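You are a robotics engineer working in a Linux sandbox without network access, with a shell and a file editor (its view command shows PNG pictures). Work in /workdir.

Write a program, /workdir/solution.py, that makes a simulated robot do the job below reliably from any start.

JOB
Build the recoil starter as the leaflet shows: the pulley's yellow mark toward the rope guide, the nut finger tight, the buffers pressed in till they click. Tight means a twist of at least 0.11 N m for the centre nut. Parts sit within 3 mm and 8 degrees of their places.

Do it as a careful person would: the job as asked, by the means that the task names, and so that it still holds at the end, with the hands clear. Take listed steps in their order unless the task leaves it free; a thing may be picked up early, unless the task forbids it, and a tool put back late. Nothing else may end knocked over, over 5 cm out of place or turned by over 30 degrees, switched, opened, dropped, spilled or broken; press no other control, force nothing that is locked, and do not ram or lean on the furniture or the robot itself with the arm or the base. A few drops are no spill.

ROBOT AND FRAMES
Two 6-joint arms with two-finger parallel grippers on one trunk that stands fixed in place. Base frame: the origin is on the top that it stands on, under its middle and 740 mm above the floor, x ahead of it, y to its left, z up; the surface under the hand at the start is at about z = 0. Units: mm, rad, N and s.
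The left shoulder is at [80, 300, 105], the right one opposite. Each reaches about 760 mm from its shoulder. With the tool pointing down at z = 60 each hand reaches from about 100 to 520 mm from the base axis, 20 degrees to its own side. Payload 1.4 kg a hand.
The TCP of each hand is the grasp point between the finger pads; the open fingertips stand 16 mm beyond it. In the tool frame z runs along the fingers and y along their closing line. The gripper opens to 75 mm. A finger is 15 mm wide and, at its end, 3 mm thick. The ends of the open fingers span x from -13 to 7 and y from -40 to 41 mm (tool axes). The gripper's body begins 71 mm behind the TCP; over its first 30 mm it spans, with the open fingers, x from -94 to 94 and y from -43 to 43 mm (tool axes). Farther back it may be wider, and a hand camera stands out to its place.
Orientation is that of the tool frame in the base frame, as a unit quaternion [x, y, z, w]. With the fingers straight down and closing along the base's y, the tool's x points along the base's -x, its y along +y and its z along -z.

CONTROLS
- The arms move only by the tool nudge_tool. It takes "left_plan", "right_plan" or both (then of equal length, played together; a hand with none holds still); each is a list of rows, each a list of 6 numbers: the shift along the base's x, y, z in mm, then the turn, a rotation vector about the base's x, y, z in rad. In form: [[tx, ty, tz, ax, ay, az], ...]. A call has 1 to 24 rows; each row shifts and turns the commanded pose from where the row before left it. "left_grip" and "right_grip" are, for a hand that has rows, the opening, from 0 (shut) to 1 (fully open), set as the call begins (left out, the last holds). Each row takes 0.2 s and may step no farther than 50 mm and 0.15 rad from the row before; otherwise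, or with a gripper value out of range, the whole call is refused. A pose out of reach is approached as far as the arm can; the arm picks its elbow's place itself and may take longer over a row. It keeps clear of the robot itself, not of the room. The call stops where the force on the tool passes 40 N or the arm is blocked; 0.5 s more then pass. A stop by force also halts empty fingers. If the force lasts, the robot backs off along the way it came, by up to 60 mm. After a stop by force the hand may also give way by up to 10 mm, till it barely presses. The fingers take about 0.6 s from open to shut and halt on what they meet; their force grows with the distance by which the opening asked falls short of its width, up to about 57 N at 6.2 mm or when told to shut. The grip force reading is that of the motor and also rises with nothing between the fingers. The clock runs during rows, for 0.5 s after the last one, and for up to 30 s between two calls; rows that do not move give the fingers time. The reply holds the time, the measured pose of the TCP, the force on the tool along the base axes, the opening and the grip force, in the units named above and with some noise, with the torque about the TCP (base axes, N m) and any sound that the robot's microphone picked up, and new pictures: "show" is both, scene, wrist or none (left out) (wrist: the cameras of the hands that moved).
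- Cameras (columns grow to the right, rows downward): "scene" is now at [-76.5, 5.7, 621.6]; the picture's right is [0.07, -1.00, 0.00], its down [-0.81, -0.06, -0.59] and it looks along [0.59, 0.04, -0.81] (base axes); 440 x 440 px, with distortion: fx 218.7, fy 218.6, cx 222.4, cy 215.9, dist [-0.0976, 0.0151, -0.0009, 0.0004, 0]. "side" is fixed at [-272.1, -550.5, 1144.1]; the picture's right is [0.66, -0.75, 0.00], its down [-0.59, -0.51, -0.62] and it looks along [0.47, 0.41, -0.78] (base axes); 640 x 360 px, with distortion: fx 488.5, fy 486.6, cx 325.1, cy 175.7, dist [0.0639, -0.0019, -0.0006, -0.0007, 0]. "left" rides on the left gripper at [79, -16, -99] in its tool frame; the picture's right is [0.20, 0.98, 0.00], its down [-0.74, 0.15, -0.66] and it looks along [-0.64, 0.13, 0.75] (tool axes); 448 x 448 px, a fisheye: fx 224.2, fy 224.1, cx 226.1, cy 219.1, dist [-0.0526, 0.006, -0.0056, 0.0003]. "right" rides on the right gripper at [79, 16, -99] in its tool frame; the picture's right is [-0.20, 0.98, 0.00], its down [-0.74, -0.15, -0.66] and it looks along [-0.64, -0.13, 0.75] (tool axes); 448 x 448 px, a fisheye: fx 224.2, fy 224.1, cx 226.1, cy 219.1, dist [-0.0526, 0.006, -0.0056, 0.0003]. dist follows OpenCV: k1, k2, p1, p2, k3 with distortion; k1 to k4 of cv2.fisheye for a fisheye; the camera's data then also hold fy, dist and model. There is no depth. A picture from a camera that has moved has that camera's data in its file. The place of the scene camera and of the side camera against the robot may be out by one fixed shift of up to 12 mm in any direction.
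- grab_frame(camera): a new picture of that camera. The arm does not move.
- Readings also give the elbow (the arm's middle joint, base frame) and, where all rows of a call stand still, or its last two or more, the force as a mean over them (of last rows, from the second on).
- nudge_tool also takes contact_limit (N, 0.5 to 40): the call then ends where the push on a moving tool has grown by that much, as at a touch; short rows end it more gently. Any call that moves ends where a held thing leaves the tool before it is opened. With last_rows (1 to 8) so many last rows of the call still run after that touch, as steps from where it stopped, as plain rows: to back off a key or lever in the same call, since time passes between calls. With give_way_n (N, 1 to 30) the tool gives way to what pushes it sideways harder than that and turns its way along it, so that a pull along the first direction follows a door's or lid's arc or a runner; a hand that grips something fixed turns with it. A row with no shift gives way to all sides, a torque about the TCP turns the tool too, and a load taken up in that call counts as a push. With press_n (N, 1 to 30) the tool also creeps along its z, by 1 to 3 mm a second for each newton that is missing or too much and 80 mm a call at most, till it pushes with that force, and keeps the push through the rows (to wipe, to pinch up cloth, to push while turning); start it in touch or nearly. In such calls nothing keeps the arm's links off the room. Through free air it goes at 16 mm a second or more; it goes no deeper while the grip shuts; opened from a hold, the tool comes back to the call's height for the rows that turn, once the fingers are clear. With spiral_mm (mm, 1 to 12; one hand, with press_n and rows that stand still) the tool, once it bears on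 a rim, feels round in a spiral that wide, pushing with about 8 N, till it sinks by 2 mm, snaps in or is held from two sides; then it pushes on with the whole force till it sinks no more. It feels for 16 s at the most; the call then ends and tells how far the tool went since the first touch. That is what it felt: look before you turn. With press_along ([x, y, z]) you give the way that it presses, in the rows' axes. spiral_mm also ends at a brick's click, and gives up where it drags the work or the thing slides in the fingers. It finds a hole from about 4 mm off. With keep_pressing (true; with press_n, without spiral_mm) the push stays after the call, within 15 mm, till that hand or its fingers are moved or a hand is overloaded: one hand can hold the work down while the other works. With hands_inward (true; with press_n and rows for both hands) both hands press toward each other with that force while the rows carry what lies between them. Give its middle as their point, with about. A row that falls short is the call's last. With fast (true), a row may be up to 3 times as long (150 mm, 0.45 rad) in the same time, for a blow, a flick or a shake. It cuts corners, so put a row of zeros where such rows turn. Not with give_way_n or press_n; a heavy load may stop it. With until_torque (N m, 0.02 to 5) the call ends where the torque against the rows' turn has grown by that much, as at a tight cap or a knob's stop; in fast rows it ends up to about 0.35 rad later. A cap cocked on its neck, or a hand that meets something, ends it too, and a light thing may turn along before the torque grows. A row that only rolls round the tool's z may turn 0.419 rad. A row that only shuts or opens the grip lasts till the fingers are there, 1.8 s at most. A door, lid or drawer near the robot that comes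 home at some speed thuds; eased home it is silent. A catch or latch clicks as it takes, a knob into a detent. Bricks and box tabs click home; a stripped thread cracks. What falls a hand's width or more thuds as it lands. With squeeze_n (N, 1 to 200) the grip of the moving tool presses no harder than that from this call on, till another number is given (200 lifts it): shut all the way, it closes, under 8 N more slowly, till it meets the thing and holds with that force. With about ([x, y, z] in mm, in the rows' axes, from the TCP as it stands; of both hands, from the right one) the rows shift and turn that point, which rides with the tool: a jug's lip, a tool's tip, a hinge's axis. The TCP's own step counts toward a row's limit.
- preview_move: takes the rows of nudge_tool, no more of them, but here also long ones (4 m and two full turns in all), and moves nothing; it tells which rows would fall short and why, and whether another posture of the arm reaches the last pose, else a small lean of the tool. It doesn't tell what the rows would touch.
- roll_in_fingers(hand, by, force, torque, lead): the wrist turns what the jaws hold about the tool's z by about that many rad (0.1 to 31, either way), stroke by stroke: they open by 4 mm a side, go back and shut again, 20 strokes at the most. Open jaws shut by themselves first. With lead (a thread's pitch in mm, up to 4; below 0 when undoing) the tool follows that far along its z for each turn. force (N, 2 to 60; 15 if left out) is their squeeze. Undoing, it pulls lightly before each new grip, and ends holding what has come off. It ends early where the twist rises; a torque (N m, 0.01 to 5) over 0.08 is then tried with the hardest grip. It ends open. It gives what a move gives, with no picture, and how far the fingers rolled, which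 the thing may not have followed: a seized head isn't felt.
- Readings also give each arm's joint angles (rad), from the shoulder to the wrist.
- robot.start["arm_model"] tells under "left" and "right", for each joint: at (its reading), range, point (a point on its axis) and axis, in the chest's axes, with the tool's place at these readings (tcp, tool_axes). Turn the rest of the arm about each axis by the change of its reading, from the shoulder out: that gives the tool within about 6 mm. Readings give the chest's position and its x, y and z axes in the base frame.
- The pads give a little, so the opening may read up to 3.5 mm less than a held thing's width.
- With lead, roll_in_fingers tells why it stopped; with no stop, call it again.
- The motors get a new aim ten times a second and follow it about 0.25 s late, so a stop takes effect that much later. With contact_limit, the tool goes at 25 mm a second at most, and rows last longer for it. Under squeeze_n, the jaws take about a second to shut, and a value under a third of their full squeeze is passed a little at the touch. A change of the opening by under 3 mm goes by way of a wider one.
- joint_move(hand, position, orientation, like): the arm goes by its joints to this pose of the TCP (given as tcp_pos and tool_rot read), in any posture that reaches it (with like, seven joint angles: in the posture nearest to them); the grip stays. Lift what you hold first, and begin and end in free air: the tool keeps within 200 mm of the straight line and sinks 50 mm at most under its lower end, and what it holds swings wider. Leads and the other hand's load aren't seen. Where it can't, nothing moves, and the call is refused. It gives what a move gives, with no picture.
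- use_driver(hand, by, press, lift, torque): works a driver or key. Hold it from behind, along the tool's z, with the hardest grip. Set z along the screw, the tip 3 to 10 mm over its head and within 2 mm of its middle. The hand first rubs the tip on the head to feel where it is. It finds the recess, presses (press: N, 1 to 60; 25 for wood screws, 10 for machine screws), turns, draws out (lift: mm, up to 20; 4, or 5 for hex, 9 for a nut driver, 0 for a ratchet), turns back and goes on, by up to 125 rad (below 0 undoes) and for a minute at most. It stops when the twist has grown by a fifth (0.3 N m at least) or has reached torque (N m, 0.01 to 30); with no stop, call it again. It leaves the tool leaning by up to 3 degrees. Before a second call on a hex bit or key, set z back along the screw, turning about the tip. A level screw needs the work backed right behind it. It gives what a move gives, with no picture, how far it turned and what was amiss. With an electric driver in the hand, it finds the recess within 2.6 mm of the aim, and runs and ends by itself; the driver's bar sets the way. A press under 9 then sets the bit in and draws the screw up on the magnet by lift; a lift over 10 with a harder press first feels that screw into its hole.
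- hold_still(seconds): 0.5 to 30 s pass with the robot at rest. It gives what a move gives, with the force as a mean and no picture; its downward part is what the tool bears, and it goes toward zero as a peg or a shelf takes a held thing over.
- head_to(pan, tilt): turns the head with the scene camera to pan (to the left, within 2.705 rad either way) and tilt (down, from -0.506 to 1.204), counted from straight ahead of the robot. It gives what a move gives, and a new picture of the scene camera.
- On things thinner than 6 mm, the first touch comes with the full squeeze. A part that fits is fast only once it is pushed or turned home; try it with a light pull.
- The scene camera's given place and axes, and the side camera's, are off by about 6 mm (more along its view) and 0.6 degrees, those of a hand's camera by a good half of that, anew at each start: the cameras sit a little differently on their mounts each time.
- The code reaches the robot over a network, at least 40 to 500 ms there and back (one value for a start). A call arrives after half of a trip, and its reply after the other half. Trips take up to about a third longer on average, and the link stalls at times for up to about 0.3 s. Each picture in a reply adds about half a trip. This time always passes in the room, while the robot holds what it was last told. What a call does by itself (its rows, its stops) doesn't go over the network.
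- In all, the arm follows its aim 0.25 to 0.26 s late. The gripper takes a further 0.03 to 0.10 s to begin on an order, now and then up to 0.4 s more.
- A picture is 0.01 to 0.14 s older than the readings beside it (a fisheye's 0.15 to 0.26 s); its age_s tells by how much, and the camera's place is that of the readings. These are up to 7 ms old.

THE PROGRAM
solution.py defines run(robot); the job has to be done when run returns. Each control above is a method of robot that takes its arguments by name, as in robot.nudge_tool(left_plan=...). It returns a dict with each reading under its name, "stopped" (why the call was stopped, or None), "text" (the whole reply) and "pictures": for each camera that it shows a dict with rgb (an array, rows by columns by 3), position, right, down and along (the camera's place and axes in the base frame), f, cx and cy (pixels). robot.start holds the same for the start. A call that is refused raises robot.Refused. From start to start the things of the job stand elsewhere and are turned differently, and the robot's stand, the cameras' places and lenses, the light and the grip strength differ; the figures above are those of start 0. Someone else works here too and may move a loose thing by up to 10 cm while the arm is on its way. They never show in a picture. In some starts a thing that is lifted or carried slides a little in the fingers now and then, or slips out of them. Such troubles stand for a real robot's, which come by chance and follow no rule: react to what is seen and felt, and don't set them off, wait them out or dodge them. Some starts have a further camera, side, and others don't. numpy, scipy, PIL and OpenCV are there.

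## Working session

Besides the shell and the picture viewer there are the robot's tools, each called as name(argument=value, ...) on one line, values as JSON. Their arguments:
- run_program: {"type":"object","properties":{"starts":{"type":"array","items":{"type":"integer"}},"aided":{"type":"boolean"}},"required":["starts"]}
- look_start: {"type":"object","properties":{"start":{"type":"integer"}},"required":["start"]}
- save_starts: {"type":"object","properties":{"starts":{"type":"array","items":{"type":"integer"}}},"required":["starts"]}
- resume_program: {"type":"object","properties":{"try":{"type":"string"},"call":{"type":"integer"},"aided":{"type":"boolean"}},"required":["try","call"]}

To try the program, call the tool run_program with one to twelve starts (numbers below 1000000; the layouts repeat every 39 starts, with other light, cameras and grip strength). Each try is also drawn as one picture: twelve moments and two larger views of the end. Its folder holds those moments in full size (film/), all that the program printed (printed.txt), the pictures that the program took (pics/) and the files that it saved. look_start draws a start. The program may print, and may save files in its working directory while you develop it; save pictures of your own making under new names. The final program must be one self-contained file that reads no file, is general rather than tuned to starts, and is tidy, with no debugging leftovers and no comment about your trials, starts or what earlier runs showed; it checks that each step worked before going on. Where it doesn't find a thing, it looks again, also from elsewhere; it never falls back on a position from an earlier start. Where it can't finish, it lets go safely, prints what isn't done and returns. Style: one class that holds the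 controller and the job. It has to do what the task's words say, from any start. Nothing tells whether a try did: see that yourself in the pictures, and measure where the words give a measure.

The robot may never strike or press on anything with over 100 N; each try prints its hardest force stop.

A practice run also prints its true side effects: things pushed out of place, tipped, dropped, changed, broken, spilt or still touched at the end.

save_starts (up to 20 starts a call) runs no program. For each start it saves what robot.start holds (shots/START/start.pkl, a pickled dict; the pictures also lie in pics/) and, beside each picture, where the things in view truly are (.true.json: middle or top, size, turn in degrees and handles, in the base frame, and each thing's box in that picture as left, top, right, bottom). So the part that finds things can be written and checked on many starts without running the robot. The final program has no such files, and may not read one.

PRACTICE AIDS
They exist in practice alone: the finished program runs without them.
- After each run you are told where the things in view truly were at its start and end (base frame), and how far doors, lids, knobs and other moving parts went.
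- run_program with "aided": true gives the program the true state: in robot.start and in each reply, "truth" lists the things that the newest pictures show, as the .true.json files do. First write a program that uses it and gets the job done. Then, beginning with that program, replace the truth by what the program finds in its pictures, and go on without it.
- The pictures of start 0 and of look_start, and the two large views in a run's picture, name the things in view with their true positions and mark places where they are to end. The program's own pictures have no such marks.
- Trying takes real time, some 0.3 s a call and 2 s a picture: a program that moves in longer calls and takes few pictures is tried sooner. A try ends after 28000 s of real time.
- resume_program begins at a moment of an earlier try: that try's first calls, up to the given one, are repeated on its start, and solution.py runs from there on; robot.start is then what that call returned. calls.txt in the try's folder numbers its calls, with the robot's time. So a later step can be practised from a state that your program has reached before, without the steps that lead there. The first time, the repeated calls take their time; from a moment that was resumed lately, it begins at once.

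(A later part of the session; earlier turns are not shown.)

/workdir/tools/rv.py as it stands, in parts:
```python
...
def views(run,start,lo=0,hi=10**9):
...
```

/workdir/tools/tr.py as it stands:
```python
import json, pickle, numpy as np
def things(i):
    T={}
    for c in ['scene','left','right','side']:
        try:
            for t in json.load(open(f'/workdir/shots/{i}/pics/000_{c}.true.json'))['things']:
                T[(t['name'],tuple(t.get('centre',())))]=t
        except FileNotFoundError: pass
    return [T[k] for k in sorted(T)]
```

run_program(starts=[0,1,3,7,10,12,13,16,21,24,27,31], aided=true)

```text
start 0: the program ran to its end; ended at 1258 s after 773 calls; force stops 0; side effects: none; picture: runs/040_start0/film.png
truly, at the start (base frame, mm): spring cassette middle [176.0, 130.0, 6.0], turned -106.0 degrees; spring cover disc middle [292.0, 203.0, 19.0], turned -60.0 degrees; rope pulley middle [407.0, 304.0, 13.0], turned 180.0 degrees; pawl middle [208.0, 5.0, 4.0], turned -99.0 degrees; pawl middle [173.0, -7.0, 4.0], turned 96.0 degrees; friction bush middle [490.0, 20.0, 5.0], turned 124.0 degrees; pawl retainer middle [290.0, 344.0, 6.0], turned 61.0 degrees; rope guide middle [432.0, 173.0, 9.0], turned -143.0 degrees; air baffle middle [439.0, -154.0, 8.0], turned -81.0 degrees; centre nut middle [380.0, -323.0, 6.0], turned -130.0 degrees; corner buffer middle [443.0, 36.0, 11.0], turned 110.0 degrees; corner buffer middle [359.0, -116.0, 9.0], turned -29.0 degrees; corner buffer middle [508.0, 82.0, 11.0], turned 66.0 degrees; corner buffer middle [433.0, -21.0, 11.0], turned 104.0 degrees; shim board middle [292.0, 203.0, 9.0], turned -60.0 degrees; starter parts board middle [249.0, -227.0, 12.0], turned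 -95.0 degrees
truly, at the end (base frame, mm): spring cassette middle [340.0, 36.0, 28.0], turned -90.0 degrees; spring cover disc middle [340.0, 40.0, 34.0], turned -17.0 degrees; rope pulley middle [340.0, 40.0, 48.0], turned -89.0 degrees; pawl middle [334.0, 56.0, 58.0], turned 93.0 degrees; pawl middle [346.0, 23.0, 58.0], turned -87.0 degrees; friction bush middle [340.0, 40.0, 62.0], turned 141.0 degrees; pawl retainer middle [341.0, 40.0, 73.0], turned -175.0 degrees; rope guide middle [432.0, 173.0, 9.0], turned -143.0 degrees; air baffle middle [439.0, -154.0, 8.0], turned -81.0 degrees; centre nut middle [225.0, 102.0, 7.0], turned -56.0 degrees; corner buffer middle [443.0, 36.0, 11.0], turned 110.0 degrees; corner buffer middle [359.0, -116.0, 9.0], turned -29.0 degrees; corner buffer middle [508.0, 82.0, 11.0], turned 66.0 degrees; corner buffer middle [433.0, -21.0, 11.0], turned 104.0 degrees; cylinder barrel middle [255.0, -428.0, 30.0], turned -90.0 degrees; new piston middle [250.0, -520.0, 18.0], turned -90.0 degrees
Not finished: there is no way to take the nut. Still to be fitted: nut, guide, baffle, buffer.

start 1: the program ran to its end; ended at 2481 s after 1565 calls; force stops 0; side effects: none; picture: runs/040_start1/film.png
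truly, at the start (base frame, mm): spring cassette middle [407.0, 71.0, 6.0], turned 119.0 degrees; spring cover disc middle [230.0, 34.0, 19.0], turned -83.0 degrees; rope pulley middle [546.0, 136.0, 13.0], turned -102.0 degrees; pawl middle [128.0, -213.0, 4.0], turned -83.0 degrees; pawl middle [136.0, -118.0, 4.0], turned 92.0 degrees; friction bush middle [369.0, -360.0, 7.0], turned -106.0 degrees; pawl retainer middle [336.0, 211.0, 6.0], turned -176.0 degrees; rope guide middle [254.0, 154.0, 9.0], turned 104.0 degrees; air baffle middle [437.0, -356.0, 8.0], turned 93.0 degrees; centre nut middle [459.0, -184.0, 6.0], turned -116.0 degrees; corner buffer middle [507.0, -191.0, 11.0], turned -135.0 degrees; corner buffer middle [460.0, -87.0, 11.0], turned -54.0 degrees; corner buffer middle [221.0, -236.0, 11.0], turned -9.0 degrees; corner buffer middle [116.0, -496.0, 11.0], turned 31.0 degrees; starter parts board middle [275.0, -385.0, 12.0], turned -90.0 degrees; starter leaflet middle [639.0, -150.0, 133.0], turned -88.0 degrees
truly, at the end (base frame, mm): spring cassette middle [340.0, -164.0, 28.0], turned -89.0 degrees; spring cover disc middle [340.0, -160.0, 34.0], turned 43.0 degrees; rope pulley middle [340.0, -160.0, 48.0], turned -90.0 degrees; pawl middle [334.0, -143.0, 58.0], turned 91.0 degrees; pawl middle [346.0, -177.0, 58.0], turned -89.0 degrees; friction bush middle [340.0, -160.0, 62.0], turned -174.0 degrees; pawl retainer middle [340.0, -160.0, 73.0], turned -165.0 degrees; rope guide middle [276.0, -160.0, 43.0], turned 88.0 degrees; air baffle middle [340.0, -160.0, 60.0], turned -89.0 degrees; centre nut middle [340.0, -160.0, 85.0], turned 109.0 degrees; corner buffer middle [392.0, -108.0, 56.0], turned -124.0 degrees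; corner buffer middle [392.0, -212.0, 56.0], turned -78.0 degrees; corner buffer middle [288.0, -212.0, 56.0], turned -157.0 degrees; corner buffer middle [116.0, -496.0, 11.0], turned 31.0 degrees; starter parts board middle [275.0, -385.0, 12.0], turned -90.0 degrees; cylinder barrel middle [255.0, -628.0, 30.0], turned -90.0 degrees

start 3: the program ran to its end; ended at 1137 s after 853 calls; force stops 0; side effects: none; picture: runs/040_start3/film.png
truly, at the start (base frame, mm): spring cassette middle [291.0, 648.0, 6.0], turned -3.0 degrees; spring cover disc middle [324.0, 516.0, 19.0], turned -70.0 degrees; rope pulley middle [445.0, 533.0, 13.0], turned 115.0 degrees; pawl middle [119.0, 85.0, 4.0], turned -24.0 degrees; pawl middle [136.0, 254.0, 4.0], turned 148.0 degrees; friction bush middle [254.0, 1.0, 9.0], turned -177.0 degrees; pawl retainer middle [91.0, 487.0, 6.0], turned 74.0 degrees; rope guide middle [225.0, 577.0, 9.0], turned 7.0 degrees; air baffle middle [507.0, 14.0, 8.0], turned -101.0 degrees; centre nut middle [344.0, -29.0, 6.0], turned -90.0 degrees; corner buffer middle [283.0, 438.0, 11.0], turned -52.0 degrees; corner buffer middle [197.0, 383.0, 11.0], turned -166.0 degrees; corner buffer middle [446.0, 245.0, 11.0], turned -140.0 degrees; corner buffer middle [180.0, 208.0, 11.0], turned -99.0 degrees; copper head gasket middle [450.0, -250.0, 19.0], turned -90.0 degrees; cylinder head middle [345.0, -215.0, 11.0], turned -90.0 degrees
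truly, at the end (base frame, mm): spring cassette middle [340.0, 336.0, 28.0], turned -90.0 degrees; spring cover disc middle [340.0, 340.0, 34.0], turned 52.0 degrees; rope pulley middle [340.0, 340.0, 48.0], turned -91.0 degrees; pawl middle [334.0, 356.0, 58.0], turned 91.0 degrees; pawl middle [345.0, 323.0, 58.0], turned -91.0 degrees; friction bush middle [254.0, 1.0, 9.0], turned -177.0 degrees; rope guide middle [225.0, 577.0, 9.0], turned 7.0 degrees; air baffle middle [507.0, 14.0, 8.0], turned -101.0 degrees; centre nut middle [344.0, -29.0, 6.0], turned -90.0 degrees; corner buffer middle [283.0, 438.0, 11.0], turned -52.0 degrees; corner buffer middle [197.0, 383.0, 11.0], turned -166.0 degrees; corner buffer middle [446.0, 245.0, 11.0], turned -140.0 degrees; corner buffer middle [84.0, 603.0, 9.0], turned 106.0 degrees; piston pin middle [245.0, -292.0, 16.0], turned -90.0 degrees; pin rest middle [245.0, -292.0, 6.0], turned -90.0 degrees; new piston middle [250.0, -220.0, 18.0], turned -90.0 degrees
Not finished: there is no way to take the bush. Still to be fitted: bush, retainer, nut, guide, baffle, buffer.

start 7: the program ran to its end; ended at 1197 s after 791 calls; force stops 0; side effects: none; picture: runs/040_start7/film.png
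truly, at the start (base frame, mm): spring cassette middle [225.0, 172.0, 6.0], turned -132.0 degrees; spring cover disc middle [315.0, -7.0, 19.0], turned -76.0 degrees; rope pulley middle [340.0, 155.0, 13.0], turned 34.0 degrees; pawl middle [154.0, -194.0, 4.0], turned 69.0 degrees; pawl middle [119.0, -462.0, 4.0], turned 54.0 degrees; friction bush middle [135.0, -317.0, 5.0], turned -140.0 degrees; pawl retainer middle [444.0, 28.0, 6.0], turned 36.0 degrees; rope guide middle [377.0, -352.0, 9.0], turned 40.0 degrees; air baffle middle [465.0, -476.0, 8.0], turned 72.0 degrees; centre nut middle [343.0, -432.0, 6.0], turned -171.0 degrees; corner buffer middle [476.0, -103.0, 11.0], turned -4.0 degrees; corner buffer middle [381.0, -259.0, 11.0], turned 156.0 degrees; corner buffer middle [168.0, -59.0, 11.0], turned 29.0 degrees; corner buffer middle [479.0, -177.0, 11.0], turned 8.0 degrees; starter parts board middle [229.0, -383.0, 12.0], turned -83.0 degrees; starter leaflet middle [633.0, -119.0, 133.0], turned -87.0 degrees
truly, at the end (base frame, mm): spring cassette middle [340.0, -164.0, 28.0], turned -90.0 degrees; spring cover disc middle [340.0, -160.0, 34.0], turned -158.0 degrees; rope pulley middle [340.0, -160.0, 48.0], turned -90.0 degrees; pawl middle [334.0, -143.0, 58.0], turned 92.0 degrees; pawl middle [346.0, -176.0, 58.0], turned -88.0 degrees; friction bush middle [135.0, -317.0, 5.0], turned -140.0 degrees; pawl retainer middle [444.0, 28.0, 6.0], turned 36.0 degrees; rope guide middle [377.0, -352.0, 9.0], turned 40.0 degrees; air baffle middle [465.0, -476.0, 8.0], turned 72.0 degrees; centre nut middle [343.0, -432.0, 6.0], turned -171.0 degrees; corner buffer middle [476.0, -103.0, 11.0], turned -4.0 degrees; corner buffer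 middle [381.0, -259.0, 11.0], turned 156.0 degrees; corner buffer middle [168.0, -59.0, 11.0], turned 29.0 degrees; corner buffer middle [479.0, -177.0, 11.0], turned 8.0 degrees; starter parts board middle [229.0, -383.0, 12.0], turned -83.0 degrees; cylinder barrel middle [255.0, -628.0, 30.0], turned -90.0 degrees
Not finished: there is no way to take the bush. Still to be fitted: bush, retainer, nut, guide, baffle, buffer.

start 10: the program ran to its end; ended at 132 s after 79 calls; force stops 0; side effects: none; picture: runs/040_start10/film.png
truly, at the start (base frame, mm): spring cassette middle [405.0, 342.0, 6.0], turned 111.0 degrees; spring cover disc middle [198.0, 302.0, 19.0], turned -113.0 degrees; rope pulley middle [377.0, 446.0, 13.0], turned 97.0 degrees; pawl middle [148.0, 132.0, 4.0], turned 146.0 degrees; pawl middle [182.0, 52.0, 4.0], turned 178.0 degrees; friction bush middle [137.0, -30.0, 5.0], turned 73.0 degrees; pawl retainer middle [195.0, 458.0, 6.0], turned -25.0 degrees; rope guide middle [436.0, 247.0, 9.0], turned -8.0 degrees; air baffle middle [398.0, -117.0, 8.0], turned -82.0 degrees; centre nut middle [316.0, -131.0, 6.0], turned 111.0 degrees; corner buffer middle [62.0, -118.0, 11.0], turned -158.0 degrees; corner buffer middle [396.0, 251.0, 11.0], turned 162.0 degrees; corner buffer middle [455.0, 144.0, 11.0], turned 124.0 degrees; corner buffer middle [270.0, 39.0, 11.0], turned -135.0 degrees; base gasket middle [400.0, -360.0, 19.0], turned -90.0 degrees; gasket board middle [400.0, -405.0, 9.0], turned -90.0 degrees
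truly, at the end (base frame, mm): spring cassette middle [405.0, 342.0, 6.0], turned 111.0 degrees; spring cover disc middle [198.0, 302.0, 19.0], turned -113.0 degrees; rope pulley middle [377.0, 446.0, 13.0], turned 97.0 degrees; pawl middle [148.0, 132.0, 4.0], turned 146.0 degrees; pawl middle [182.0, 52.0, 4.0], turned 178.0 degrees; friction bush middle [137.0, -30.0, 5.0], turned 73.0 degrees; pawl retainer middle [195.0, 458.0, 6.0], turned -25.0 degrees; rope guide middle [436.0, 247.0, 9.0], turned -8.0 degrees; air baffle middle [398.0, -117.0, 8.0], turned -82.0 degrees; centre nut middle [316.0, -131.0, 6.0], turned 111.0 degrees; corner buffer middle [62.0, -118.0, 11.0], turned -158.0 degrees; corner buffer middle [396.0, 251.0, 11.0], turned 162.0 degrees; corner buffer middle [455.0, 144.0, 11.0], turned 124.0 degrees; corner buffer middle [270.0, 39.0, 11.0], turned -135.0 degrees; new piston middle [200.0, -420.0, 18.0], turned -90.0 degrees; piston pin middle [195.0, -492.0, 16.0], turned -90.0 degrees
Not finished: the hand was stopped in row 11 (right hand): the arm was blocked; the commanded pose is now the measured one. Still to be fitted: cassette, disc, pulley, pawl, bush, retainer, nut, guide, baffle, buffer.

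start 12: the program ran to its end; ended at 1878 s after 1260 calls; force stops 0; side effects: top end barrel was pushed out of place; picture: runs/040_start12/film.png
truly, at the start (base frame, mm): spring cassette middle [100.0, 33.0, 6.0], turned -164.0 degrees; spring cover disc middle [218.0, 237.0, 19.0], turned -91.0 degrees; rope pulley middle [292.0, 397.0, 13.0], turned 65.0 degrees; pawl middle [351.0, 152.0, 4.0], turned 23.0 degrees; pawl middle [-9.0, -196.0, 4.0], turned -14.0 degrees; friction bush middle [416.0, -34.0, 5.0], turned 146.0 degrees; pawl retainer middle [424.0, 28.0, 6.0], turned -154.0 degrees; rope guide middle [256.0, 302.0, 9.0], turned 102.0 degrees; air baffle middle [372.0, -224.0, 8.0], turned -89.0 degrees; centre nut middle [125.0, 6.0, 7.0], turned -155.0 degrees; corner buffer middle [235.0, 162.0, 11.0], turned 62.0 degrees; corner buffer middle [437.0, 121.0, 11.0], turned -133.0 degrees; corner buffer middle [129.0, -50.0, 11.0], turned -152.0 degrees; corner buffer middle [344.0, -70.0, 11.0], turned -97.0 degrees; base gasket middle [400.0, -460.0, 19.0], turned -90.0 degrees; shim board middle [218.0, 237.0, 9.0], turned -91.0 degrees
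truly, at the end (base frame, mm): spring cassette middle [290.0, 37.0, 28.0], turned -91.0 degrees; spring cover disc middle [290.0, 40.0, 34.0], turned 91.0 degrees; rope pulley middle [290.0, 40.0, 48.0], turned -91.0 degrees; pawl middle [296.0, 23.0, 58.0], turned -89.0 degrees; pawl middle [285.0, 56.0, 58.0], turned 93.0 degrees; pawl retainer middle [290.0, 41.0, 73.0], turned -10.0 degrees; rope guide middle [256.0, 302.0, 9.0], turned 102.0 degrees; air baffle middle [400.0, 382.0, 8.0], turned -64.0 degrees; centre nut middle [127.0, 4.0, 7.0], turned -156.0 degrees; corner buffer middle [235.0, 162.0, 11.0], turned 62.0 degrees; corner buffer middle [437.0, 121.0, 11.0], turned -133.0 degrees; corner buffer middle [60.0, -82.0, 11.0], turned 30.0 degrees; corner buffer middle [344.0, -70.0, 11.0], turned -97.0 degrees; cylinder barrel middle [95.0, -499.0, 30.0], turned -90.0 degrees; new piston middle [200.0, -520.0, 18.0], turned -90.0 degrees; piston pin middle [195.0, -592.0, 16.0], turned -90.0 degrees
Not finished: there is no way to take the nut. Still to be fitted: nut, guide, baffle, buffer.

start 13: the program ran to its end; ended at 1189 s after 738 calls; force stops 0; side effects: none; picture: runs/040_start13/film.png
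truly, at the start (base frame, mm): spring cassette middle [349.0, 369.0, 6.0], turned 100.0 degrees; spring cover disc middle [202.0, 220.0, 19.0], turned -83.0 degrees; rope pulley middle [454.0, 312.0, 13.0], turned 61.0 degrees; pawl middle [380.0, 125.0, 4.0], turned -146.0 degrees; pawl middle [336.0, -368.0, 4.0], turned 45.0 degrees; friction bush middle [440.0, -186.0, 8.0], turned 101.0 degrees; pawl retainer middle [332.0, 221.0, 6.0], turned -75.0 degrees; rope guide middle [458.0, 226.0, 9.0], turned 86.0 degrees; air baffle middle [390.0, -148.0, 8.0], turned -67.0 degrees; centre nut middle [144.0, -204.0, 6.0], turned 112.0 degrees; corner buffer middle [79.0, 98.0, 11.0], turned 180.0 degrees; corner buffer middle [168.0, 80.0, 9.0], turned -42.0 degrees; corner buffer middle [129.0, -93.0, 11.0], turned 139.0 degrees; corner buffer middle [432.0, 7.0, 11.0], turned -155.0 degrees; base gasket middle [400.0, -460.0, 19.0], turned -90.0 degrees; starter parts board middle [225.0, -185.0, 12.0], turned -90.0 degrees
truly, at the end (base frame, mm): spring cassette middle [290.0, 37.0, 28.0], turned -91.0 degrees; spring cover disc middle [290.0, 40.0, 34.0], turned -46.0 degrees; rope pulley middle [290.0, 40.0, 48.0], turned -89.0 degrees; pawl middle [296.0, 23.0, 58.0], turned -89.0 degrees; pawl retainer middle [289.0, 40.0, 73.0], turned -90.0 degrees; rope guide middle [458.0, 226.0, 9.0], turned 86.0 degrees; air baffle middle [391.0, -147.0, 8.0], turned -66.0 degrees; centre nut middle [144.0, -204.0, 6.0], turned 112.0 degrees; corner buffer middle [79.0, 98.0, 11.0], turned 180.0 degrees; corner buffer middle [168.0, 80.0, 9.0], turned -42.0 degrees; corner buffer middle [129.0, -93.0, 11.0], turned 139.0 degrees; corner buffer middle [432.0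, 7.0, 11.0], turned -155.0 degrees; cylinder barrel middle [205.0, -428.0, 30.0], turned -90.0 degrees; new piston middle [200.0, -520.0, 18.0], turned -90.0 degrees; cylinder head middle [295.0, -515.0, 11.0], turned -90.0 degrees; piston pin middle [195.0, -592.0, 16.0], turned -90.0 degrees
Not finished: there is no way to take the nut. Still to be fitted: nut, guide, baffle, buffer.

start 16: the program ran to its end; ended at 883 s after 469 calls; force stops 0; side effects: none; picture: runs/040_start16/film.png
truly, at the start (base frame, mm): spring cassette middle [252.0, -187.0, 6.0], turned -128.0 degrees; spring cover disc middle [177.0, -16.0, 19.0], turned -48.0 degrees; rope pulley middle [184.0, 169.0, 13.0], turned 75.0 degrees; pawl middle [330.0, -246.0, 4.0], turned -153.0 degrees; pawl middle [606.0, -379.0, 4.0], turned -94.0 degrees; friction bush middle [557.0, -273.0, 5.0], turned -104.0 degrees; pawl retainer middle [99.0, -92.0, 6.0], turned 176.0 degrees; rope guide middle [249.0, 58.0, 9.0], turned 38.0 degrees; air baffle middle [642.0, -218.0, 8.0], turned -46.0 degrees; centre nut middle [443.0, -399.0, 6.0], turned 72.0 degrees; corner buffer middle [345.0, -401.0, 11.0], turned -112.0 degrees; corner buffer middle [467.0, 39.0, 11.0], turned -152.0 degrees; corner buffer middle [530.0, -97.0, 11.0], turned 133.0 degrees; corner buffer middle [584.0, -338.0, 11.0], turned 95.0 degrees; starter parts board middle [467.0, -290.0, 12.0], turned -45.0 degrees; cylinder barrel middle [624.0, -476.0, 30.0], turned -45.0 degrees
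truly, at the end (base frame, mm): spring cassette middle [356.0, -87.0, 27.0], turned -45.0 degrees; spring cover disc middle [354.0, -85.0, 34.0], turned -28.0 degrees; rope pulley middle [354.0, -85.0, 47.0], turned -44.0 degrees; pawl middle [337.0, -77.0, 58.0], turned 137.0 degrees; pawl middle [606.0, -379.0, 4.0], turned -94.0 degrees; friction bush middle [557.0, -273.0, 5.0], turned -104.0 degrees; pawl retainer middle [99.0, -92.0, 6.0], turned 176.0 degrees; rope guide middle [249.0, 58.0, 9.0], turned 38.0 degrees; air baffle middle [642.0, -218.0, 8.0], turned -46.0 degrees; centre nut middle [443.0, -399.0, 6.0], turned 72.0 degrees; corner buffer middle [345.0, -401.0, 11.0], turned -112.0 degrees; corner buffer middle [467.0, 39.0, 11.0], turned -152.0 degrees; corner buffer middle [530.0, -97.0, 11.0], turned 133.0 degrees; corner buffer middle [297.0, -318.0, 8.0], turned -46.0 degrees; starter parts board middle [467.0, -290.0, 12.0], turned -45.0 degrees; shim board middle [177.0, -15.0, 9.0], turned -48.0 degrees
Not finished: there is no way to take the pawl. Still to be fitted: pawl, bush, retainer, nut, guide, baffle, buffer.

start 21: the program ran to its end; ended at 1381 s after 764 calls; force stops 0; side effects: none; picture: runs/040_start21/film.png
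truly, at the start (base frame, mm): spring cassette middle [152.0, 185.0, 6.0], turned 92.0 degrees; spring cover disc middle [324.0, 146.0, 19.0], turned -87.0 degrees; rope pulley middle [331.0, 367.0, 13.0], turned 25.0 degrees; pawl middle [383.0, -269.0, 4.0], turned -81.0 degrees; pawl middle [134.0, 113.0, 4.0], turned 119.0 degrees; friction bush middle [359.0, -199.0, 5.0], turned 49.0 degrees; pawl retainer middle [152.0, 14.0, 6.0], turned -19.0 degrees; rope guide middle [432.0, -52.0, 9.0], turned 128.0 degrees; air baffle middle [513.0, -278.0, 8.0], turned -153.0 degrees; corner buffer middle [396.0, 118.0, 11.0], turned -103.0 degrees; corner buffer middle [483.0, -41.0, 11.0], turned -107.0 degrees; corner buffer middle [218.0, 23.0, 11.0], turned -48.0 degrees; corner buffer middle [93.0, -165.0, 11.0], turned 172.0 degrees; starter parts board middle [275.0, -235.0, 12.0], turned -90.0 degrees; shim board middle [324.0, 146.0, 9.0], turned -87.0 degrees; base gasket middle [450.0, -510.0, 19.0], turned -90.0 degrees
truly, at the end (base frame, mm): spring cassette middle [340.0, -13.0, 28.0], turned -91.0 degrees; spring cover disc middle [340.0, -10.0, 34.0], turned 93.0 degrees; rope pulley middle [340.0, -10.0, 48.0], turned -89.0 degrees; pawl middle [346.0, -26.0, 58.0], turned -88.0 degrees; pawl middle [333.0, 7.0, 58.0], turned 89.0 degrees; friction bush middle [340.0, -10.0, 62.0], turned -19.0 degrees; pawl retainer middle [340.0, -10.0, 73.0], turned -72.0 degrees; air baffle middle [513.0, -278.0, 8.0], turned -153.0 degrees; corner buffer middle [396.0, 118.0, 11.0], turned -103.0 degrees; corner buffer middle [483.0, -41.0, 11.0], turned -107.0 degrees; corner buffer middle [218.0, 23.0, 11.0], turned -48.0 degrees; corner buffer middle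 [93.0, -165.0, 11.0], turned 172.0 degrees; cylinder barrel middle [255.0, -478.0, 30.0], turned -90.0 degrees; new piston middle [250.0, -570.0, 18.0], turned -90.0 degrees; starter parts board middle [275.0, -235.0, 12.0], turned -90.0 degrees; piston pin middle [245.0, -642.0, 16.0], turned -90.0 degrees
Not finished: the nut is no longer in its place. Still to be fitted: nut, guide, baffle, buffer.

start 24: the program ran to its end; ended at 1200 s after 739 calls; force stops 0; side effects: none; picture: runs/040_start24/film.png
truly, at the start (base frame, mm): spring cassette middle [468.0, 40.0, 6.0], turned -8.0 degrees; spring cover disc middle [318.0, 122.0, 19.0], turned -93.0 degrees; rope pulley middle [453.0, 255.0, 13.0], turned -122.0 degrees; pawl middle [483.0, -21.0, 4.0], turned -74.0 degrees; pawl middle [148.0, -300.0, 4.0], turned -84.0 degrees; friction bush middle [442.0, -59.0, 5.0], turned 156.0 degrees; pawl retainer middle [125.0, 105.0, 6.0], turned 171.0 degrees; rope guide middle [200.0, 72.0, 9.0], turned -122.0 degrees; air baffle middle [431.0, -266.0, 8.0], turned -90.0 degrees; centre nut middle [409.0, -172.0, 6.0], turned 169.0 degrees; corner buffer middle [183.0, -228.0, 11.0], turned -145.0 degrees; corner buffer middle [554.0, -261.0, 11.0], turned -106.0 degrees; corner buffer middle [134.0, -243.0, 11.0], turned -56.0 degrees; corner buffer middle [380.0, -439.0, 11.0], turned 175.0 degrees; starter parts board middle [275.0, -285.0, 12.0], turned -90.0 degrees; shim board middle [318.0, 122.0, 9.0], turned -93.0 degrees
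truly, at the end (base frame, mm): spring cassette middle [340.0, -63.0, 28.0], turned -90.0 degrees; spring cover disc middle [340.0, -60.0, 34.0], turned -126.0 degrees; rope pulley middle [340.0, -60.0, 48.0], turned -89.0 degrees; pawl middle [347.0, -76.0, 58.0], turned -88.0 degrees; pawl middle [148.0, -300.0, 4.0], turned -84.0 degrees; friction bush middle [442.0, -59.0, 5.0], turned 156.0 degrees; pawl retainer middle [125.0, 105.0, 6.0], turned 171.0 degrees; rope guide middle [200.0, 72.0, 9.0], turned -122.0 degrees; air baffle middle [431.0, -266.0, 8.0], turned -90.0 degrees; centre nut middle [409.0, -172.0, 6.0], turned 169.0 degrees; corner buffer middle [183.0, -228.0, 11.0], turned -145.0 degrees; corner buffer middle [554.0, -261.0, 11.0], turned -106.0 degrees; corner buffer middle [346.0, 283.0, 10.0], turned -151.0 degrees; corner buffer middle [380.0, -439.0, 11.0], turned 175.0 degrees; cylinder barrel middle [255.0, -528.0, 30.0], turned -90.0 degrees; starter parts board middle [275.0, -285.0, 12.0], turned -90.0 degrees
Not finished: there is no way to take the pawl. Still to be fitted: pawl, bush, retainer, nut, guide, baffle, buffer.

start 27: the program ran to its end; ended at 1471 s after 947 calls; force stops 0; side effects: none; picture: runs/040_start27/film.png
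truly, at the start (base frame, mm): spring cassette middle [254.0, 430.0, 6.0], turned -7.0 degrees; spring cover disc middle [259.0, 254.0, 19.0], turned -125.0 degrees; rope pulley middle [479.0, 161.0, 13.0], turned 6.0 degrees; pawl middle [130.0, 49.0, 4.0], turned -96.0 degrees; pawl middle [189.0, 125.0, 4.0], turned -79.0 degrees; pawl retainer middle [456.0, 327.0, 6.0], turned 119.0 degrees; rope guide middle [162.0, 277.0, 9.0], turned -29.0 degrees; air baffle middle [439.0, -198.0, 13.0], turned 10.0 degrees; centre nut middle [379.0, -156.0, 17.0], turned 136.0 degrees; corner buffer middle [463.0, 74.0, 11.0], turned 151.0 degrees; corner buffer middle [199.0, -18.0, 11.0], turned -164.0 degrees; corner buffer middle [400.0, -84.0, 11.0], turned 139.0 degrees; corner buffer middle [33.0, -75.0, 11.0], turned 162.0 degrees; base gasket middle [450.0, -410.0, 19.0], turned -90.0 degrees; shim board middle [259.0, 254.0, 9.0], turned -125.0 degrees; cylinder barrel middle [255.0, -378.0, 30.0], turned -90.0 degrees
truly, at the end (base frame, mm): spring cassette middle [340.0, 87.0, 28.0], turned -92.0 degrees; spring cover disc middle [340.0, 90.0, 34.0], turned 26.0 degrees; rope pulley middle [340.0, 90.0, 48.0], turned -89.0 degrees; pawl middle [334.0, 107.0, 58.0], turned 92.0 degrees; pawl middle [347.0, 73.0, 58.0], turned -92.0 degrees; pawl retainer middle [340.0, 90.0, 73.0], turned -134.0 degrees; rope guide middle [162.0, 277.0, 9.0], turned -29.0 degrees; air baffle middle [163.0, 129.0, 8.0], turned 94.0 degrees; centre nut middle [114.0, 74.0, 7.0], turned -138.0 degrees; corner buffer middle [463.0, 74.0, 11.0], turned 151.0 degrees; corner buffer middle [199.0, -18.0, 11.0], turned -164.0 degrees; corner buffer middle [400.0, -84.0, 11.0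], turned 139.0 degrees; corner buffer middle [33.0, -75.0, 11.0], turned 162.0 degrees; cylinder barrel middle [255.0, -378.0, 30.0], turned -90.0 degrees; new piston middle [250.0, -470.0, 18.0], turned -90.0 degrees; piston pin middle [245.0, -542.0, 16.0], turned -90.0 degrees
Not finished: there is no way to take the nut. Still to be fitted: nut, guide, baffle, buffer.

start 31: the program ran to its end; ended at 1708 s after 1141 calls; force stops 0; side effects: none; picture: runs/040_start31/film.png
truly, at the start (base frame, mm): spring cassette middle [154.0, 228.0, 6.0], turned 119.0 degrees; spring cover disc middle [126.0, 114.0, 19.0], turned -73.0 degrees; rope pulley middle [326.0, 355.0, 13.0], turned 178.0 degrees; pawl middle [424.0, 47.0, 4.0], turned 1.0 degrees; pawl middle [113.0, -105.0, 4.0], turned -46.0 degrees; friction bush middle [194.0, -89.0, 9.0], turned 0.0 degrees; pawl retainer middle [392.0, -59.0, 6.0], turned -67.0 degrees; rope guide middle [352.0, 187.0, 9.0], turned 112.0 degrees; air baffle middle [394.0, -205.0, 8.0], turned -174.0 degrees; centre nut middle [350.0, -262.0, 8.0], turned 166.0 degrees; corner buffer middle [410.0, -377.0, 11.0], turned 152.0 degrees; corner buffer middle [203.0, -313.0, 11.0], turned -52.0 degrees; corner buffer middle [449.0, -62.0, 11.0], turned 106.0 degrees; corner buffer middle [150.0, -15.0, 11.0], turned 28.0 degrees; base gasket middle [400.0, -460.0, 19.0], turned -90.0 degrees; starter parts board middle [225.0, -185.0, 12.0], turned -90.0 degrees
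truly, at the end (base frame, mm): spring cassette middle [290.0, 36.0, 28.0], turned -90.0 degrees; spring cover disc middle [290.0, 40.0, 34.0], turned 141.0 degrees; rope pulley middle [290.0, 40.0, 48.0], turned -90.0 degrees; pawl middle [296.0, 23.0, 58.0], turned -88.0 degrees; pawl middle [283.0, 56.0, 58.0], turned 89.0 degrees; friction bush middle [290.0, 40.0, 62.0], turned -54.0 degrees; pawl retainer middle [290.0, 40.0, 73.0], turned -62.0 degrees; rope guide middle [352.0, 187.0, 9.0], turned 112.0 degrees; air baffle middle [395.0, -205.0, 8.0], turned -174.0 degrees; centre nut middle [340.0, 37.0, 29.0], turned -120.0 degrees; corner buffer middle [410.0, -377.0, 11.0], turned 152.0 degrees; corner buffer middle [203.0, -313.0, 11.0], turned -52.0 degrees; corner buffer middle [449.0, -62.0, 11.0], turned 106.0 degrees; corner buffer middle [150.0, -15.0, 11.0], turned 28.0 degrees; cylinder barrel middle [204.0, -428.0, 30.0], turned -89.0 degrees; new piston middle [200.0, -520.0, 18.0], turned -90.0 degrees
Not finished: there is no way to take the nut. Still to be fitted: nut, guide, baffle, buffer.
```

```bash
cd /workdir; ./sm 40 | sed 's/XXXX*/X+/g'
```

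```text
0: cas@149:s dis@203:s pul@255:s paw@305:lssls...s bus@566:s ret@617:s nut@667:ss<714 nut gone>XX!XX!Xs<759 hand's way>XX! END c773 p109 left=9  cpu 148.25
1: cas@146:s dis@208:s pul@267:s paw@334:llbbbbbbbbb<439 pawl has slipped>lbb<487 missed pawl>bbbbb<564 missed pawl><566 no pawl is to be found><568 no pawl is to be found>lslls pul@826:s baf@991:b bus@1030:s ret@1083:s nut@1130:sW gui@1264:s.... baf@1348:s buf@1395:ssss END c1565 p181 left=2  cpu 736.11
3: cas@108:s<123 cassette has slipped>s dis@201:s pul@253:s paw@313:bbbbbbbbbbbbbbbb buf@475:b paw@507:bbbl<557 missed pawl>lsls pul@717:s bus@805:XX!XX!XX!XX!XX! END c853 p102 left=11  cpu 292.30
7: cas@145:s dis@208:s pul@263:s paw@315:lslls..s bus@574:sssssssssssss!ss!ss!ss!ss! END c791 p86 left=11  cpu 228.01
10: END c79 p15 left=16  cpu 8.52
12: cas@146:s nut@170:bb<187 there is no clear way> cas@204:s dis@265:s pul@320:s paw@370:ls..llbbbbbls.s pul@646:s bus@695:s ret@751:s<883 no nut is to be found> nut@941:X baf@949:b<1058 no nut is to be found><1144 no nut is to be found><1217 no nut is to be found> nut@1256:XX! END c1260 p192 left=9  cpu 264.90
13: cas@152:s dis@208:s pul@259:s paw@318:lsls..... pul@510:s paw@534:s bus@597:s ret@649:s nut@692:XX!XX!XX!XX!XX! END c738 p108 left=9  cpu 155.32
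16: cas@139:s dis@190:s pul@245:s paw@305:lsX buf@386:b paw@415:XX!XX!XX!XX!XX!XX! END c469 p74 left=12  cpu 106.83
21: cas@145:s dis@200:s pul@257:s paw@310:lsls.s bus@521:s ret@582:s<692 no nut is to be found> nut@703:s<709 nut gone>s<726 nut gone>s<743 nut gone>s<760 nut gone> END c764 p119 left=9  cpu 160.76
24: cas@147:s dis@209:s pul@266:s paw@320:l<333 missed pawl>lsllbbbbb buf@497:bbbbbbbbbbbbb paw@622:bbbb!bb!bb!bb!bb! END c739 p75 left=12  cpu 252.13
27: cas@142:s dis@200:s pul@252:s paw@303:ls.ls pul@474:s baf@727:b bus@765:s. ret@829:s nut@878:XX!XX!Xs<917 nut gone>XX!XX! END c947 p148 left=9  cpu 178.03
31: cas@149:sssssssbs dis@287:s pul@338:s paw@387:ls... pul@490:s paw@519:lss pul@607:s bus@660:Xbs ret@743:s<871 no nut is to be found> nut@948:s..XX!XX!Xs<1121 hand's way>XX! END c1141 p170 left=9  cpu 206.52
```

```bash
cd /workdir; F="] pulley\|lower\|CK\|] housing"; W=170 ./lg 40 0 655 | grep -v "$F" | head -40; echo; W=170 ./lg 40 13 680 | grep -v "$F" | head -8; echo; W=170 ./lg 40 21 695 | grep -v "$F" | head -12
```

```text
[c656] located retainer 0.66 [354.49 37.04 71.25] tilt 1.76 [([340,40,73],-175,0)]
[c656] misfit retainer [ 0.77 0.71 -2.05 -0.19 1.75 -1.74]
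[c667] located nut 0.49 [ 390.26 -326.32 4.68] tilt 0.68 [([380,-323,6],-130,0)]
[c667] misfit nut [ 36.66 -362.68 -86.32 -0.39 0.55 4.93]
[c667] plan nut 3.60 [('r',0,'b',1,[-4,-11,70],25.9),('r',4,'s',1,[3,-12,106],25.9)]
[c673] hover 0.53 102 [-0.43 -0.58 -0.03 -0.01 -0.03 -0.02]
[c678] gripped 13.00 33.20 [ 0.53 0.66 0.14 -0.29 0.13 0.29]
[c683] in hand 0.31 112 [ 3.46 0.18 3.69 0.3 -21.19 0.34] gap 13.00
[c689] insert nut 0.00 0.00 1.24
[c705] located nut 0.37 [342.11 2.55 52.92] tilt 90.26 [([225,102,7],-56,90)]
[c705] misfit nut [-12.54 -39.67 -32.05 -87.94 20.41 3.92]
[c705] plan nut 7.10 [('r',0,'b',8,[30,21,33],28),('r',2,'s',8,[4,-54,95],28)]
[c714] hover 0.16 88 [ 1.92 -3. -0.08 -0.01 0. -0.11]
[c714] TROUBLE the nut is no longer in its place
[c724] located nut 0.46 [343.3 1.94 43.88] tilt 92.87 [([225,102,7],-56,90)]
[c724] misfit nut [-11.69 -40.19 -40.82 -89.9 23.3 0.95]
[c724] plan nut inf []
[c724] plan nut inf []
[c724] TROUBLE there is no way to take the nut
[c734] located nut 0.44 [342.24 2.72 42.55] tilt 90.05 [([225,102,7],-56,90)]
[c734] misfit nut [-12.88 -39.39 -42.45 -86.81 23.93 0.38]
[c734] plan nut inf []
[c734] plan nut inf []
[c734] TROUBLE there is no way to take the nut
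[c745] located nut 0.41 [318.55 23.93 46.59] tilt 89.91 [([225,102,7],-56,90)]
[c745] misfit nut [-40.94 -13.25 -38.42 -17.64 88.2 -4.7 ]
[c745] plan nut inf []
[c745] plan nut 8.10 [('l',0,'b',9,[10,35,-106],28),('l',2,'s',9,[44,-36,-32],28)]
[c754] hover 0.29 77 [ 0.29 1.01 0. -0. 0.01 1.52]
[c759] TROUBLE something is in the hand's way
[c769] located nut 0.42 [320.25 25.56 40.93] tilt 91.99 [([225,102,7],-56,90)]
[c769] misfit nut [-39.03 -12.52 -43.86 -25.24 88.47 1.86]
[c769] plan nut inf []
[c769] plan nut inf []
[c769] TROUBLE there is no way to take the nut
[c773] END [('nut',False),('guide',False),('baffle',False),('buffer',False),('buffer',False),('buffer',False),('buffer',False),('shim board',False),('parts board',False)]

[c684] located retainer 0.62 [277.17 38.71 72.27] tilt 0.80 [([289,40,73],-90,0)]
[c684] misfit retainer [-0.63 -0.52 -1.03 -0.05 0.8 1.38]
[c692] located nut 0.47 [246.12 55.41 40.75] tilt 90.14 [([144,-204,6],112,0)]
[c692] misfit nut [-26.35 13.26 -44.23 -44.7 -78.28 1.08]
[c692] plan nut inf []
[c692] plan nut inf []
[c692] TROUBLE there is no way to take the nut
[c702] located nut 0.46 [246.74 56.42 41.32] tilt 89.38 [([144,-204,6],112,0)]

[c703] located nut 0.23 [ 374.73 -530.16 5.44] tilt 90.37 []
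[c703] misfit nut [ 25.98 -523.29 -79.52 16.68 88.85 5. ]
[c703] plan nut 8.30 [('r',0,'b',8,[31,19,29],28),('r',2,'s',8,[8,54,-100],28)]
[c709] hover 0.01 92 [ 0.17 0.55 0. -0. 0. 0.08]
[c709] TROUBLE the nut is no longer in its place
[c720] located nut 0.23 [ 373.8 -530.86 7.07] tilt 91.12 []
[c720] misfit nut [ 25.04 -524.06 -77.81 5.8 90.97 -4.84]
[c720] plan nut 10.00 [('r',0,'b',8,[31,20,30],28),('r',2,'s',8,[8,54,-100],28)]
[c726] hover 0.01 94 [-0.02 -0.12 -0. 0. 0. -0. ]
[c726] TROUBLE the nut is no longer in its place
[c737] located nut 0.26 [ 374.79 -530.62 5.65] tilt 89.36 []
[c737] misfit nut [ 26.03 -523.86 -79.42 14.95 88.15 5.15]
```

```bash
cd /workdir; cat src/d_vision.py | sed -n 1,175p | grep -v '^$' | sed -n '/^def visible/,/^def likeness/p' | head -0; ./py tools/ed.py outline drawn edge_offsets fit; grep -n '"nut"\|"bush"' src/c_parts.py | head -3; ./py tools/ed.py solid
```

```text
def outline(view, body, pose, others=()):
    """Indices of the body's edge points that the view should show; of pale wood, only the lit top stands out."""
    own_eye = carry(inverse(pose), view.pose[:3, 3])
    point, _, first, second, _ = np.moveaxis(body.edges, 1, 0)
    ray = unit(own_eye - point)
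    a, b = (ray * first).sum(1), (ray * second).sum(1)
    against = second[:, 2] > 0.9 if body.colour == "pale" else a * b < 0
    index = np.flatnonzero(np.where(body.painted, a > 0.3, against))
    index = index[visible(view, carry(pose, point[index]), others)]
    lifted = point[index] + unit(first + second)[index] * 1.8 * body.cell
    return index[~hidden(body, lifted, own_eye, body.cell)]

def drawn(view, edges, pose):
    """For edge points: pixel, outward normal in the picture, and pixels along it per mm in the world."""
    world = carry(pose, edges[:, 0])
    uv = pixels(view, world + np.vstack([np.zeros(3), 0.1 * np.eye(3)])[:, None])
    slope = (uv[1:] - uv[0]) * 10
    tangent = np.einsum("knj,nk->nj", slope, edges[:, 1] @ pose[:3, :3].T)
    normal = unit(tangent[:, ::-1] * [1, -1])
    gain = np.einsum("knj,nj->nk", slope, normal)
    sign = np.where((gain * (edges[:, 4] @ pose[:3, :3].T)).sum(1) < 0, -1, 1)[:, None]
    return uv[0], normal * sign, gain * sign

def edge_offsets(view, uv, normal, reach, kind):
    """How far along each normal the picture's likeliest edge lies, and how clear it is (0 to 1)."""
    at = np.arange(-np.ceil(2 * reach) - 4, np.ceil(2 * reach) + 4.1) / 2
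    line = uv[:, None] + normal[:, None] * at[:, None]
    rgb = sum(lookup(view.rgb, line + normal[:, None, ::-1] * [side, -side]) / np.float32(3) for side in (-0.8, 0, 0.8))
    rgb *= view.balance
    colour, like = rgb @ (TINT_CONTRAST if kind in ("brass", "blue", "green") else CONTRAST).T, likeness(rgb, kind)
    change = np.linalg.norm(colour[:, 4:-1] - colour[:, 1:-4], axis=2)
    before, here, after = change[:, :-2], change[:, 1:-1], change[:, 2:]
    at = at[3:-4] + 0.25
    strength = here / (rgb[:, 3:-4].mean(2) + 30)
    inner, outer = like[:, :-7], like[:, 7:]
    clear = strength ** 2 / (strength ** 2 + 0.07 ** 2) * (0.3 + 0.7 * inner) * (1 - 0.55 * outer)
    merit = ((here >= before) & (here > after)) * clear * strength ** 0.4 * np.exp(-1.2 * (at / reach) ** 2)
    best = np.arange(len(uv)), merit.argmax(1)
    bend = np.minimum(before[best] - 2 * here[best] + after[best], -1e-6)
    offset = at[best[1]] + 0.5 * np.clip((before[best] - after[best]) / (2 * bend), -0.5, 0.5)
    return offset, clear[best] * (merit[best] > 0)

def fit(body, pose, views, prior, reach=(6, 4, 3, 2, 1.5), others=(), anchor=None):
    """Moves the body till its edges lie on those of the pictures.

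    Gives its pose, the information on it, the share of its visible edge that was found (score), and a merit
    by which poses that show more or less of their edge can be compared.
    """
    anchor = pose if anchor is None else anchor
    looseness = spread(0.4, 0.4, 0.4, 0.15, 0.15, 0.15)
    for limit in reach:
        information, pull, found, count = np.zeros((6, 6)), np.zeros(6), 0.0, 0
        for view in views:
            edges = body.edges[outline(view, body, pose, others)]
            if len(edges) < 4:
                continue
            uv, normal, gain = drawn(view, edges, pose)
            offset, clear = edge_offsets(view, uv, normal, limit, body.colour)
            rows = np.c_[gain, np.cross(edges[:, 0] @ pose[:3, :3].T, gain)]
            left = offset
            for _ in range(3):
                weight = clear / (1 + (left / (0.35 * limit)) ** 2) ** 2 / (0.5 + 0.1 * limit) ** 2
                swell = weight / (weight.sum() + 1 / EDGE_BIAS ** 2)
                plain = (rows - swell @ rows).T * weight
                h, g = plain @ rows, plain @ offset
                left = offset - rows @ np.linalg.solve(h + prior, g + prior @ step_between(pose, anchor))
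            share = looseness @ np.linalg.inv(h + looseness) if len(views) > 1 else np.eye(6)
            information, pull = information + share @ h, pull + share @ g
            found, count = found + (clear * np.exp(-(left / 0.9) ** 2)).sum(), count + len(edges)
        pose = stepped(pose, np.linalg.solve(information + prior, pull + prior @ step_between(pose, anchor)))
    return SimpleNamespace(pose=pose, information=information, count=count,
                           score=found / (count + 4), merit=found / (count + 4) ** 0.4)

41:    "bush": solid("brass", [shell(circle(9.75), 0, 8, (9, -1.0)), shell(circle(7.3), 0, 9, hole=True)], (), 1.0, 0.3),
44:    "nut": solid("steel", [shell(HEXAGON, 0, 12), shell(circle(3.5), 0, 12, hole=True)], (), 1.0, 0.3),
77:    "bush": kind_of(rests=[ON_SIDE], reversible=True, entry=32),
def solid(colour, shells, paint=(), spacing=1.5, cell=0.5):
    """A body of shells: its edges (point, tangent, two face normals, the way out) and its voxels.

    paint holds closed outlines of marks on its faces, each with the normal of that face.
    """
    corners = np.vstack([s.rings.reshape(-1, 3) for s in shells if not s.hole])
    low = corners.min(0) - 1.5 * cell
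    voxels = np.zeros(np.ceil((corners.max(0) - low) / cell + 3).astype(int)[::-1], np.uint8)
    edges = []
    for s in shells:
        rings, sign = s.rings, -1 if s.hole else 1
        for a, b in zip(rings, rings[1:]):
            for k, layer in enumerate(voxels):
                z = low[2] + k * cell
                if a[0, 2] <= z < b[0, 2]:
                    ring = a + (b - a) * (z - a[0, 2]) / (b[0, 2] - a[0, 2])
                    cv2.fillPoly(layer, [np.int32((ring - low)[:, :2] / cell * 16)], int(not s.hole), shift=4)
        ahead = np.roll(rings, -1, 1)
        cap = np.tile(Z, (1, rings.shape[1], 1))
        faces = np.vstack([-cap, sign * unit(np.cross((ahead - rings)[:-1], np.diff(rings, axis=0))), cap])
        for k, ring in enumerate(rings):
            edges.append(sampled(ring, ahead[k], faces[k], faces[k + 1], spacing))
            if k and ring[0, 2] - rings[k - 1, 0, 2] > 0.6 * spacing:
                edges += [sampled(rings[k - 1, [j]], ring[[j]], faces[k, [j - 1]], faces[k, [j]], spacing)
                          for j in range(len(ring))]
    body = SimpleNamespace(colour=colour, low=low, cell=cell, voxels=voxels > 0, corners=corners,
                           middle=(corners.min(0) + corners.max(0)) / 2)
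    body.radius = np.linalg.norm(corners - body.middle, axis=1).max()
    edges = np.vstack(edges)
    point, first, second = edges[:, 0], edges[:, 2], edges[:, 3]
    out, across = unit(first + second), unit(first - second)
    convex = (inside(body, point - 1.6 * cell * out) & ~inside(body, point + cell * (2 * out + 4 * across))
              & ~inside(body, point + cell * (2 * out - 4 * across)))
    marks = []
    for ring, normal in paint:
        ahead = np.roll(ring, -1, 0)
        inward = unit(np.cross(normal, ahead - ring))
        inward *= np.sign(((ring.mean(0) - ring) * inward).sum())
        marks.append(sampled(ring, ahead, np.tile(normal, (len(ring), 1)), inward, 1.5 * spacing))
    edges = np.vstack([edges[convex]] + marks)
    body.painted = np.arange(len(edges)) >= convex.sum()
    away = np.where(body.painted[:, None], edges[:, 3], edges[:, 2] + edges[:, 3] * (colour != "pale"))
    body.edges = np.hstack([edges, away[:, None]])
    return body
```

```bash
cd /workdir; cat tools/hv.py; cat tools/reg.py | head -40; grep -A14 '^# 68[23] ' runs/040_start0/raw.txt | grep -i 'heard\|left the' ; ./py -c "
from rv import *
for v in views(40,0,660,700): print(v.call,[(t['centre'],t['yaw'],t['tilt']) for t in v.truth if t['name']=='centre nut'])"
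```

```text
# ./py tools/hv.py RUN START call...   crops round the fingertips
from rv import *
r,s=int(sys.argv[1]),int(sys.argv[2]); C=[int(c) for c in sys.argv[3:]]; half=float(os.environ.get('H',45)); n=int(os.environ.get('N',250))
ims=[]
for v in views(r,s,min(C),max(C)):
    if v.call in C or len(C)==2:
        c=pixels(v,carry(v.tool,[0,0,float(os.environ.get('Z',16))])); k=n/2/half
        im=cv2.warpAffine(v.rgb,np.array([[k,0,n/2-k*c[0]],[0,k,n/2-k*c[1]]]),(n,n),flags=cv2.INTER_CUBIC)
        im=np.ascontiguousarray((255*(im/255.)**0.75).astype(np.uint8)); cv2.putText(im,str(v.call),(3,14),0,0.5,(255,255,0)); ims.append(im)
while len(ims)>5 and len(ims)%5: ims.append(0*ims[0])
Image.fromarray(np.vstack([np.hstack(ims[i:i+5]) for i in range(0,len(ims),5)])).save('v/a.png')
# ./py tools/reg.py kinds runs... : replays each 'located' look against the truth
from rv import *
import re, dev, functools
from tr import things as truth0
dev._LOG[0]=open('/workdir/v/log.txt','w')
def cases(run,kinds=None):
    for d in sorted(glob.glob('/workdir/runs/%03d_start*'%run)):
        s=int(d.split('start')[-1]); ck=None
        for l in open(d+'/log.txt'):
            m=re.match(r'\[c(\d+) p\d+ t\d+\] +(\S+) ?(\S*)',l)
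            if m and m[2]=='CK': ck=int(m[1])
            if m and m[2]=='located' and ck is not None:
                if not kinds or m[3] in kinds: yield run,s,ck,int(m[1]),m[3]
                ck=None
@functools.lru_cache(None)
def to_base(run,s):
    b=state(run,s,0); T=truth0(s%39); A=[];B=[]
    for t in T:
        c=[middle_of(x.kind,x.pose)[:2] for x in b.things if x.kind==NAME.get(t['name']) and x.pose is not None]
        c=sorted(c,key=lambda p:np.linalg.norm(p-t['centre'][:2]))
        if c and np.linalg.norm(c[0]-t['centre'][:2])<30: A.append(c[0]);B.append(t['centre'][:2])
    M=cv2.estimateAffinePartial2D(np.float32(A),np.float32(B),ransacReprojThreshold=3)[0]
    return M
def setup(run,s,ck,call,kind):
    b=state(run,s,ck); V=views(run,s,ck+1,call); out=[]
    for v in V:
        b.snapshot=lambda h:b.place_view(v); out.append(b.look(v.hand))
    return b,[b.place_view(v) for v in out[-2:]],len(V)
def error(run,s,kind,pose,truth):
    M=to_base(run,s); p=middle_of(kind,pose); p=np.r_[M@np.r_[p[:2],1],p[2]]
    T=sorted([t for t in truth if NAME.get(t['name'])==kind],key=lambda t:np.linalg.norm(p-t['centre']))
    if not T: return None
    t=T[0]; ti=tilt_of(pose)/DEG; tt=t['tilt']
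    if KIND[kind].reversible: ti,tt=min(ti,180-ti),min(tt,180-tt)
    dy=wrapped(heading(pose[:,0])+heading(M[:,0])-t['yaw']*DEG,2*np.pi/KIND[kind].order)/DEG if tt<10 and KIND[kind].order<24 else 0
    return np.r_[p-t['centre'],ti-tt,dy]
def one(c):
    run,s,ck,call,kind=c
    try: b,V,n=setup(*c)
    except Exception as e: return c,None,repr(e)
662 [([380.0, -323.0, 6.0], -130.0, 0)]
667 [([380.0, -323.0, 6.0], -130.0, 0)]
673 [([380.0, -323.0, 6.0], -130.0, 0)]
683 [([341.0, 37.0, 112.0], -45.0, 0)]
700 [([225.0, 102.0, 7.0], -56.0, 90)]
```

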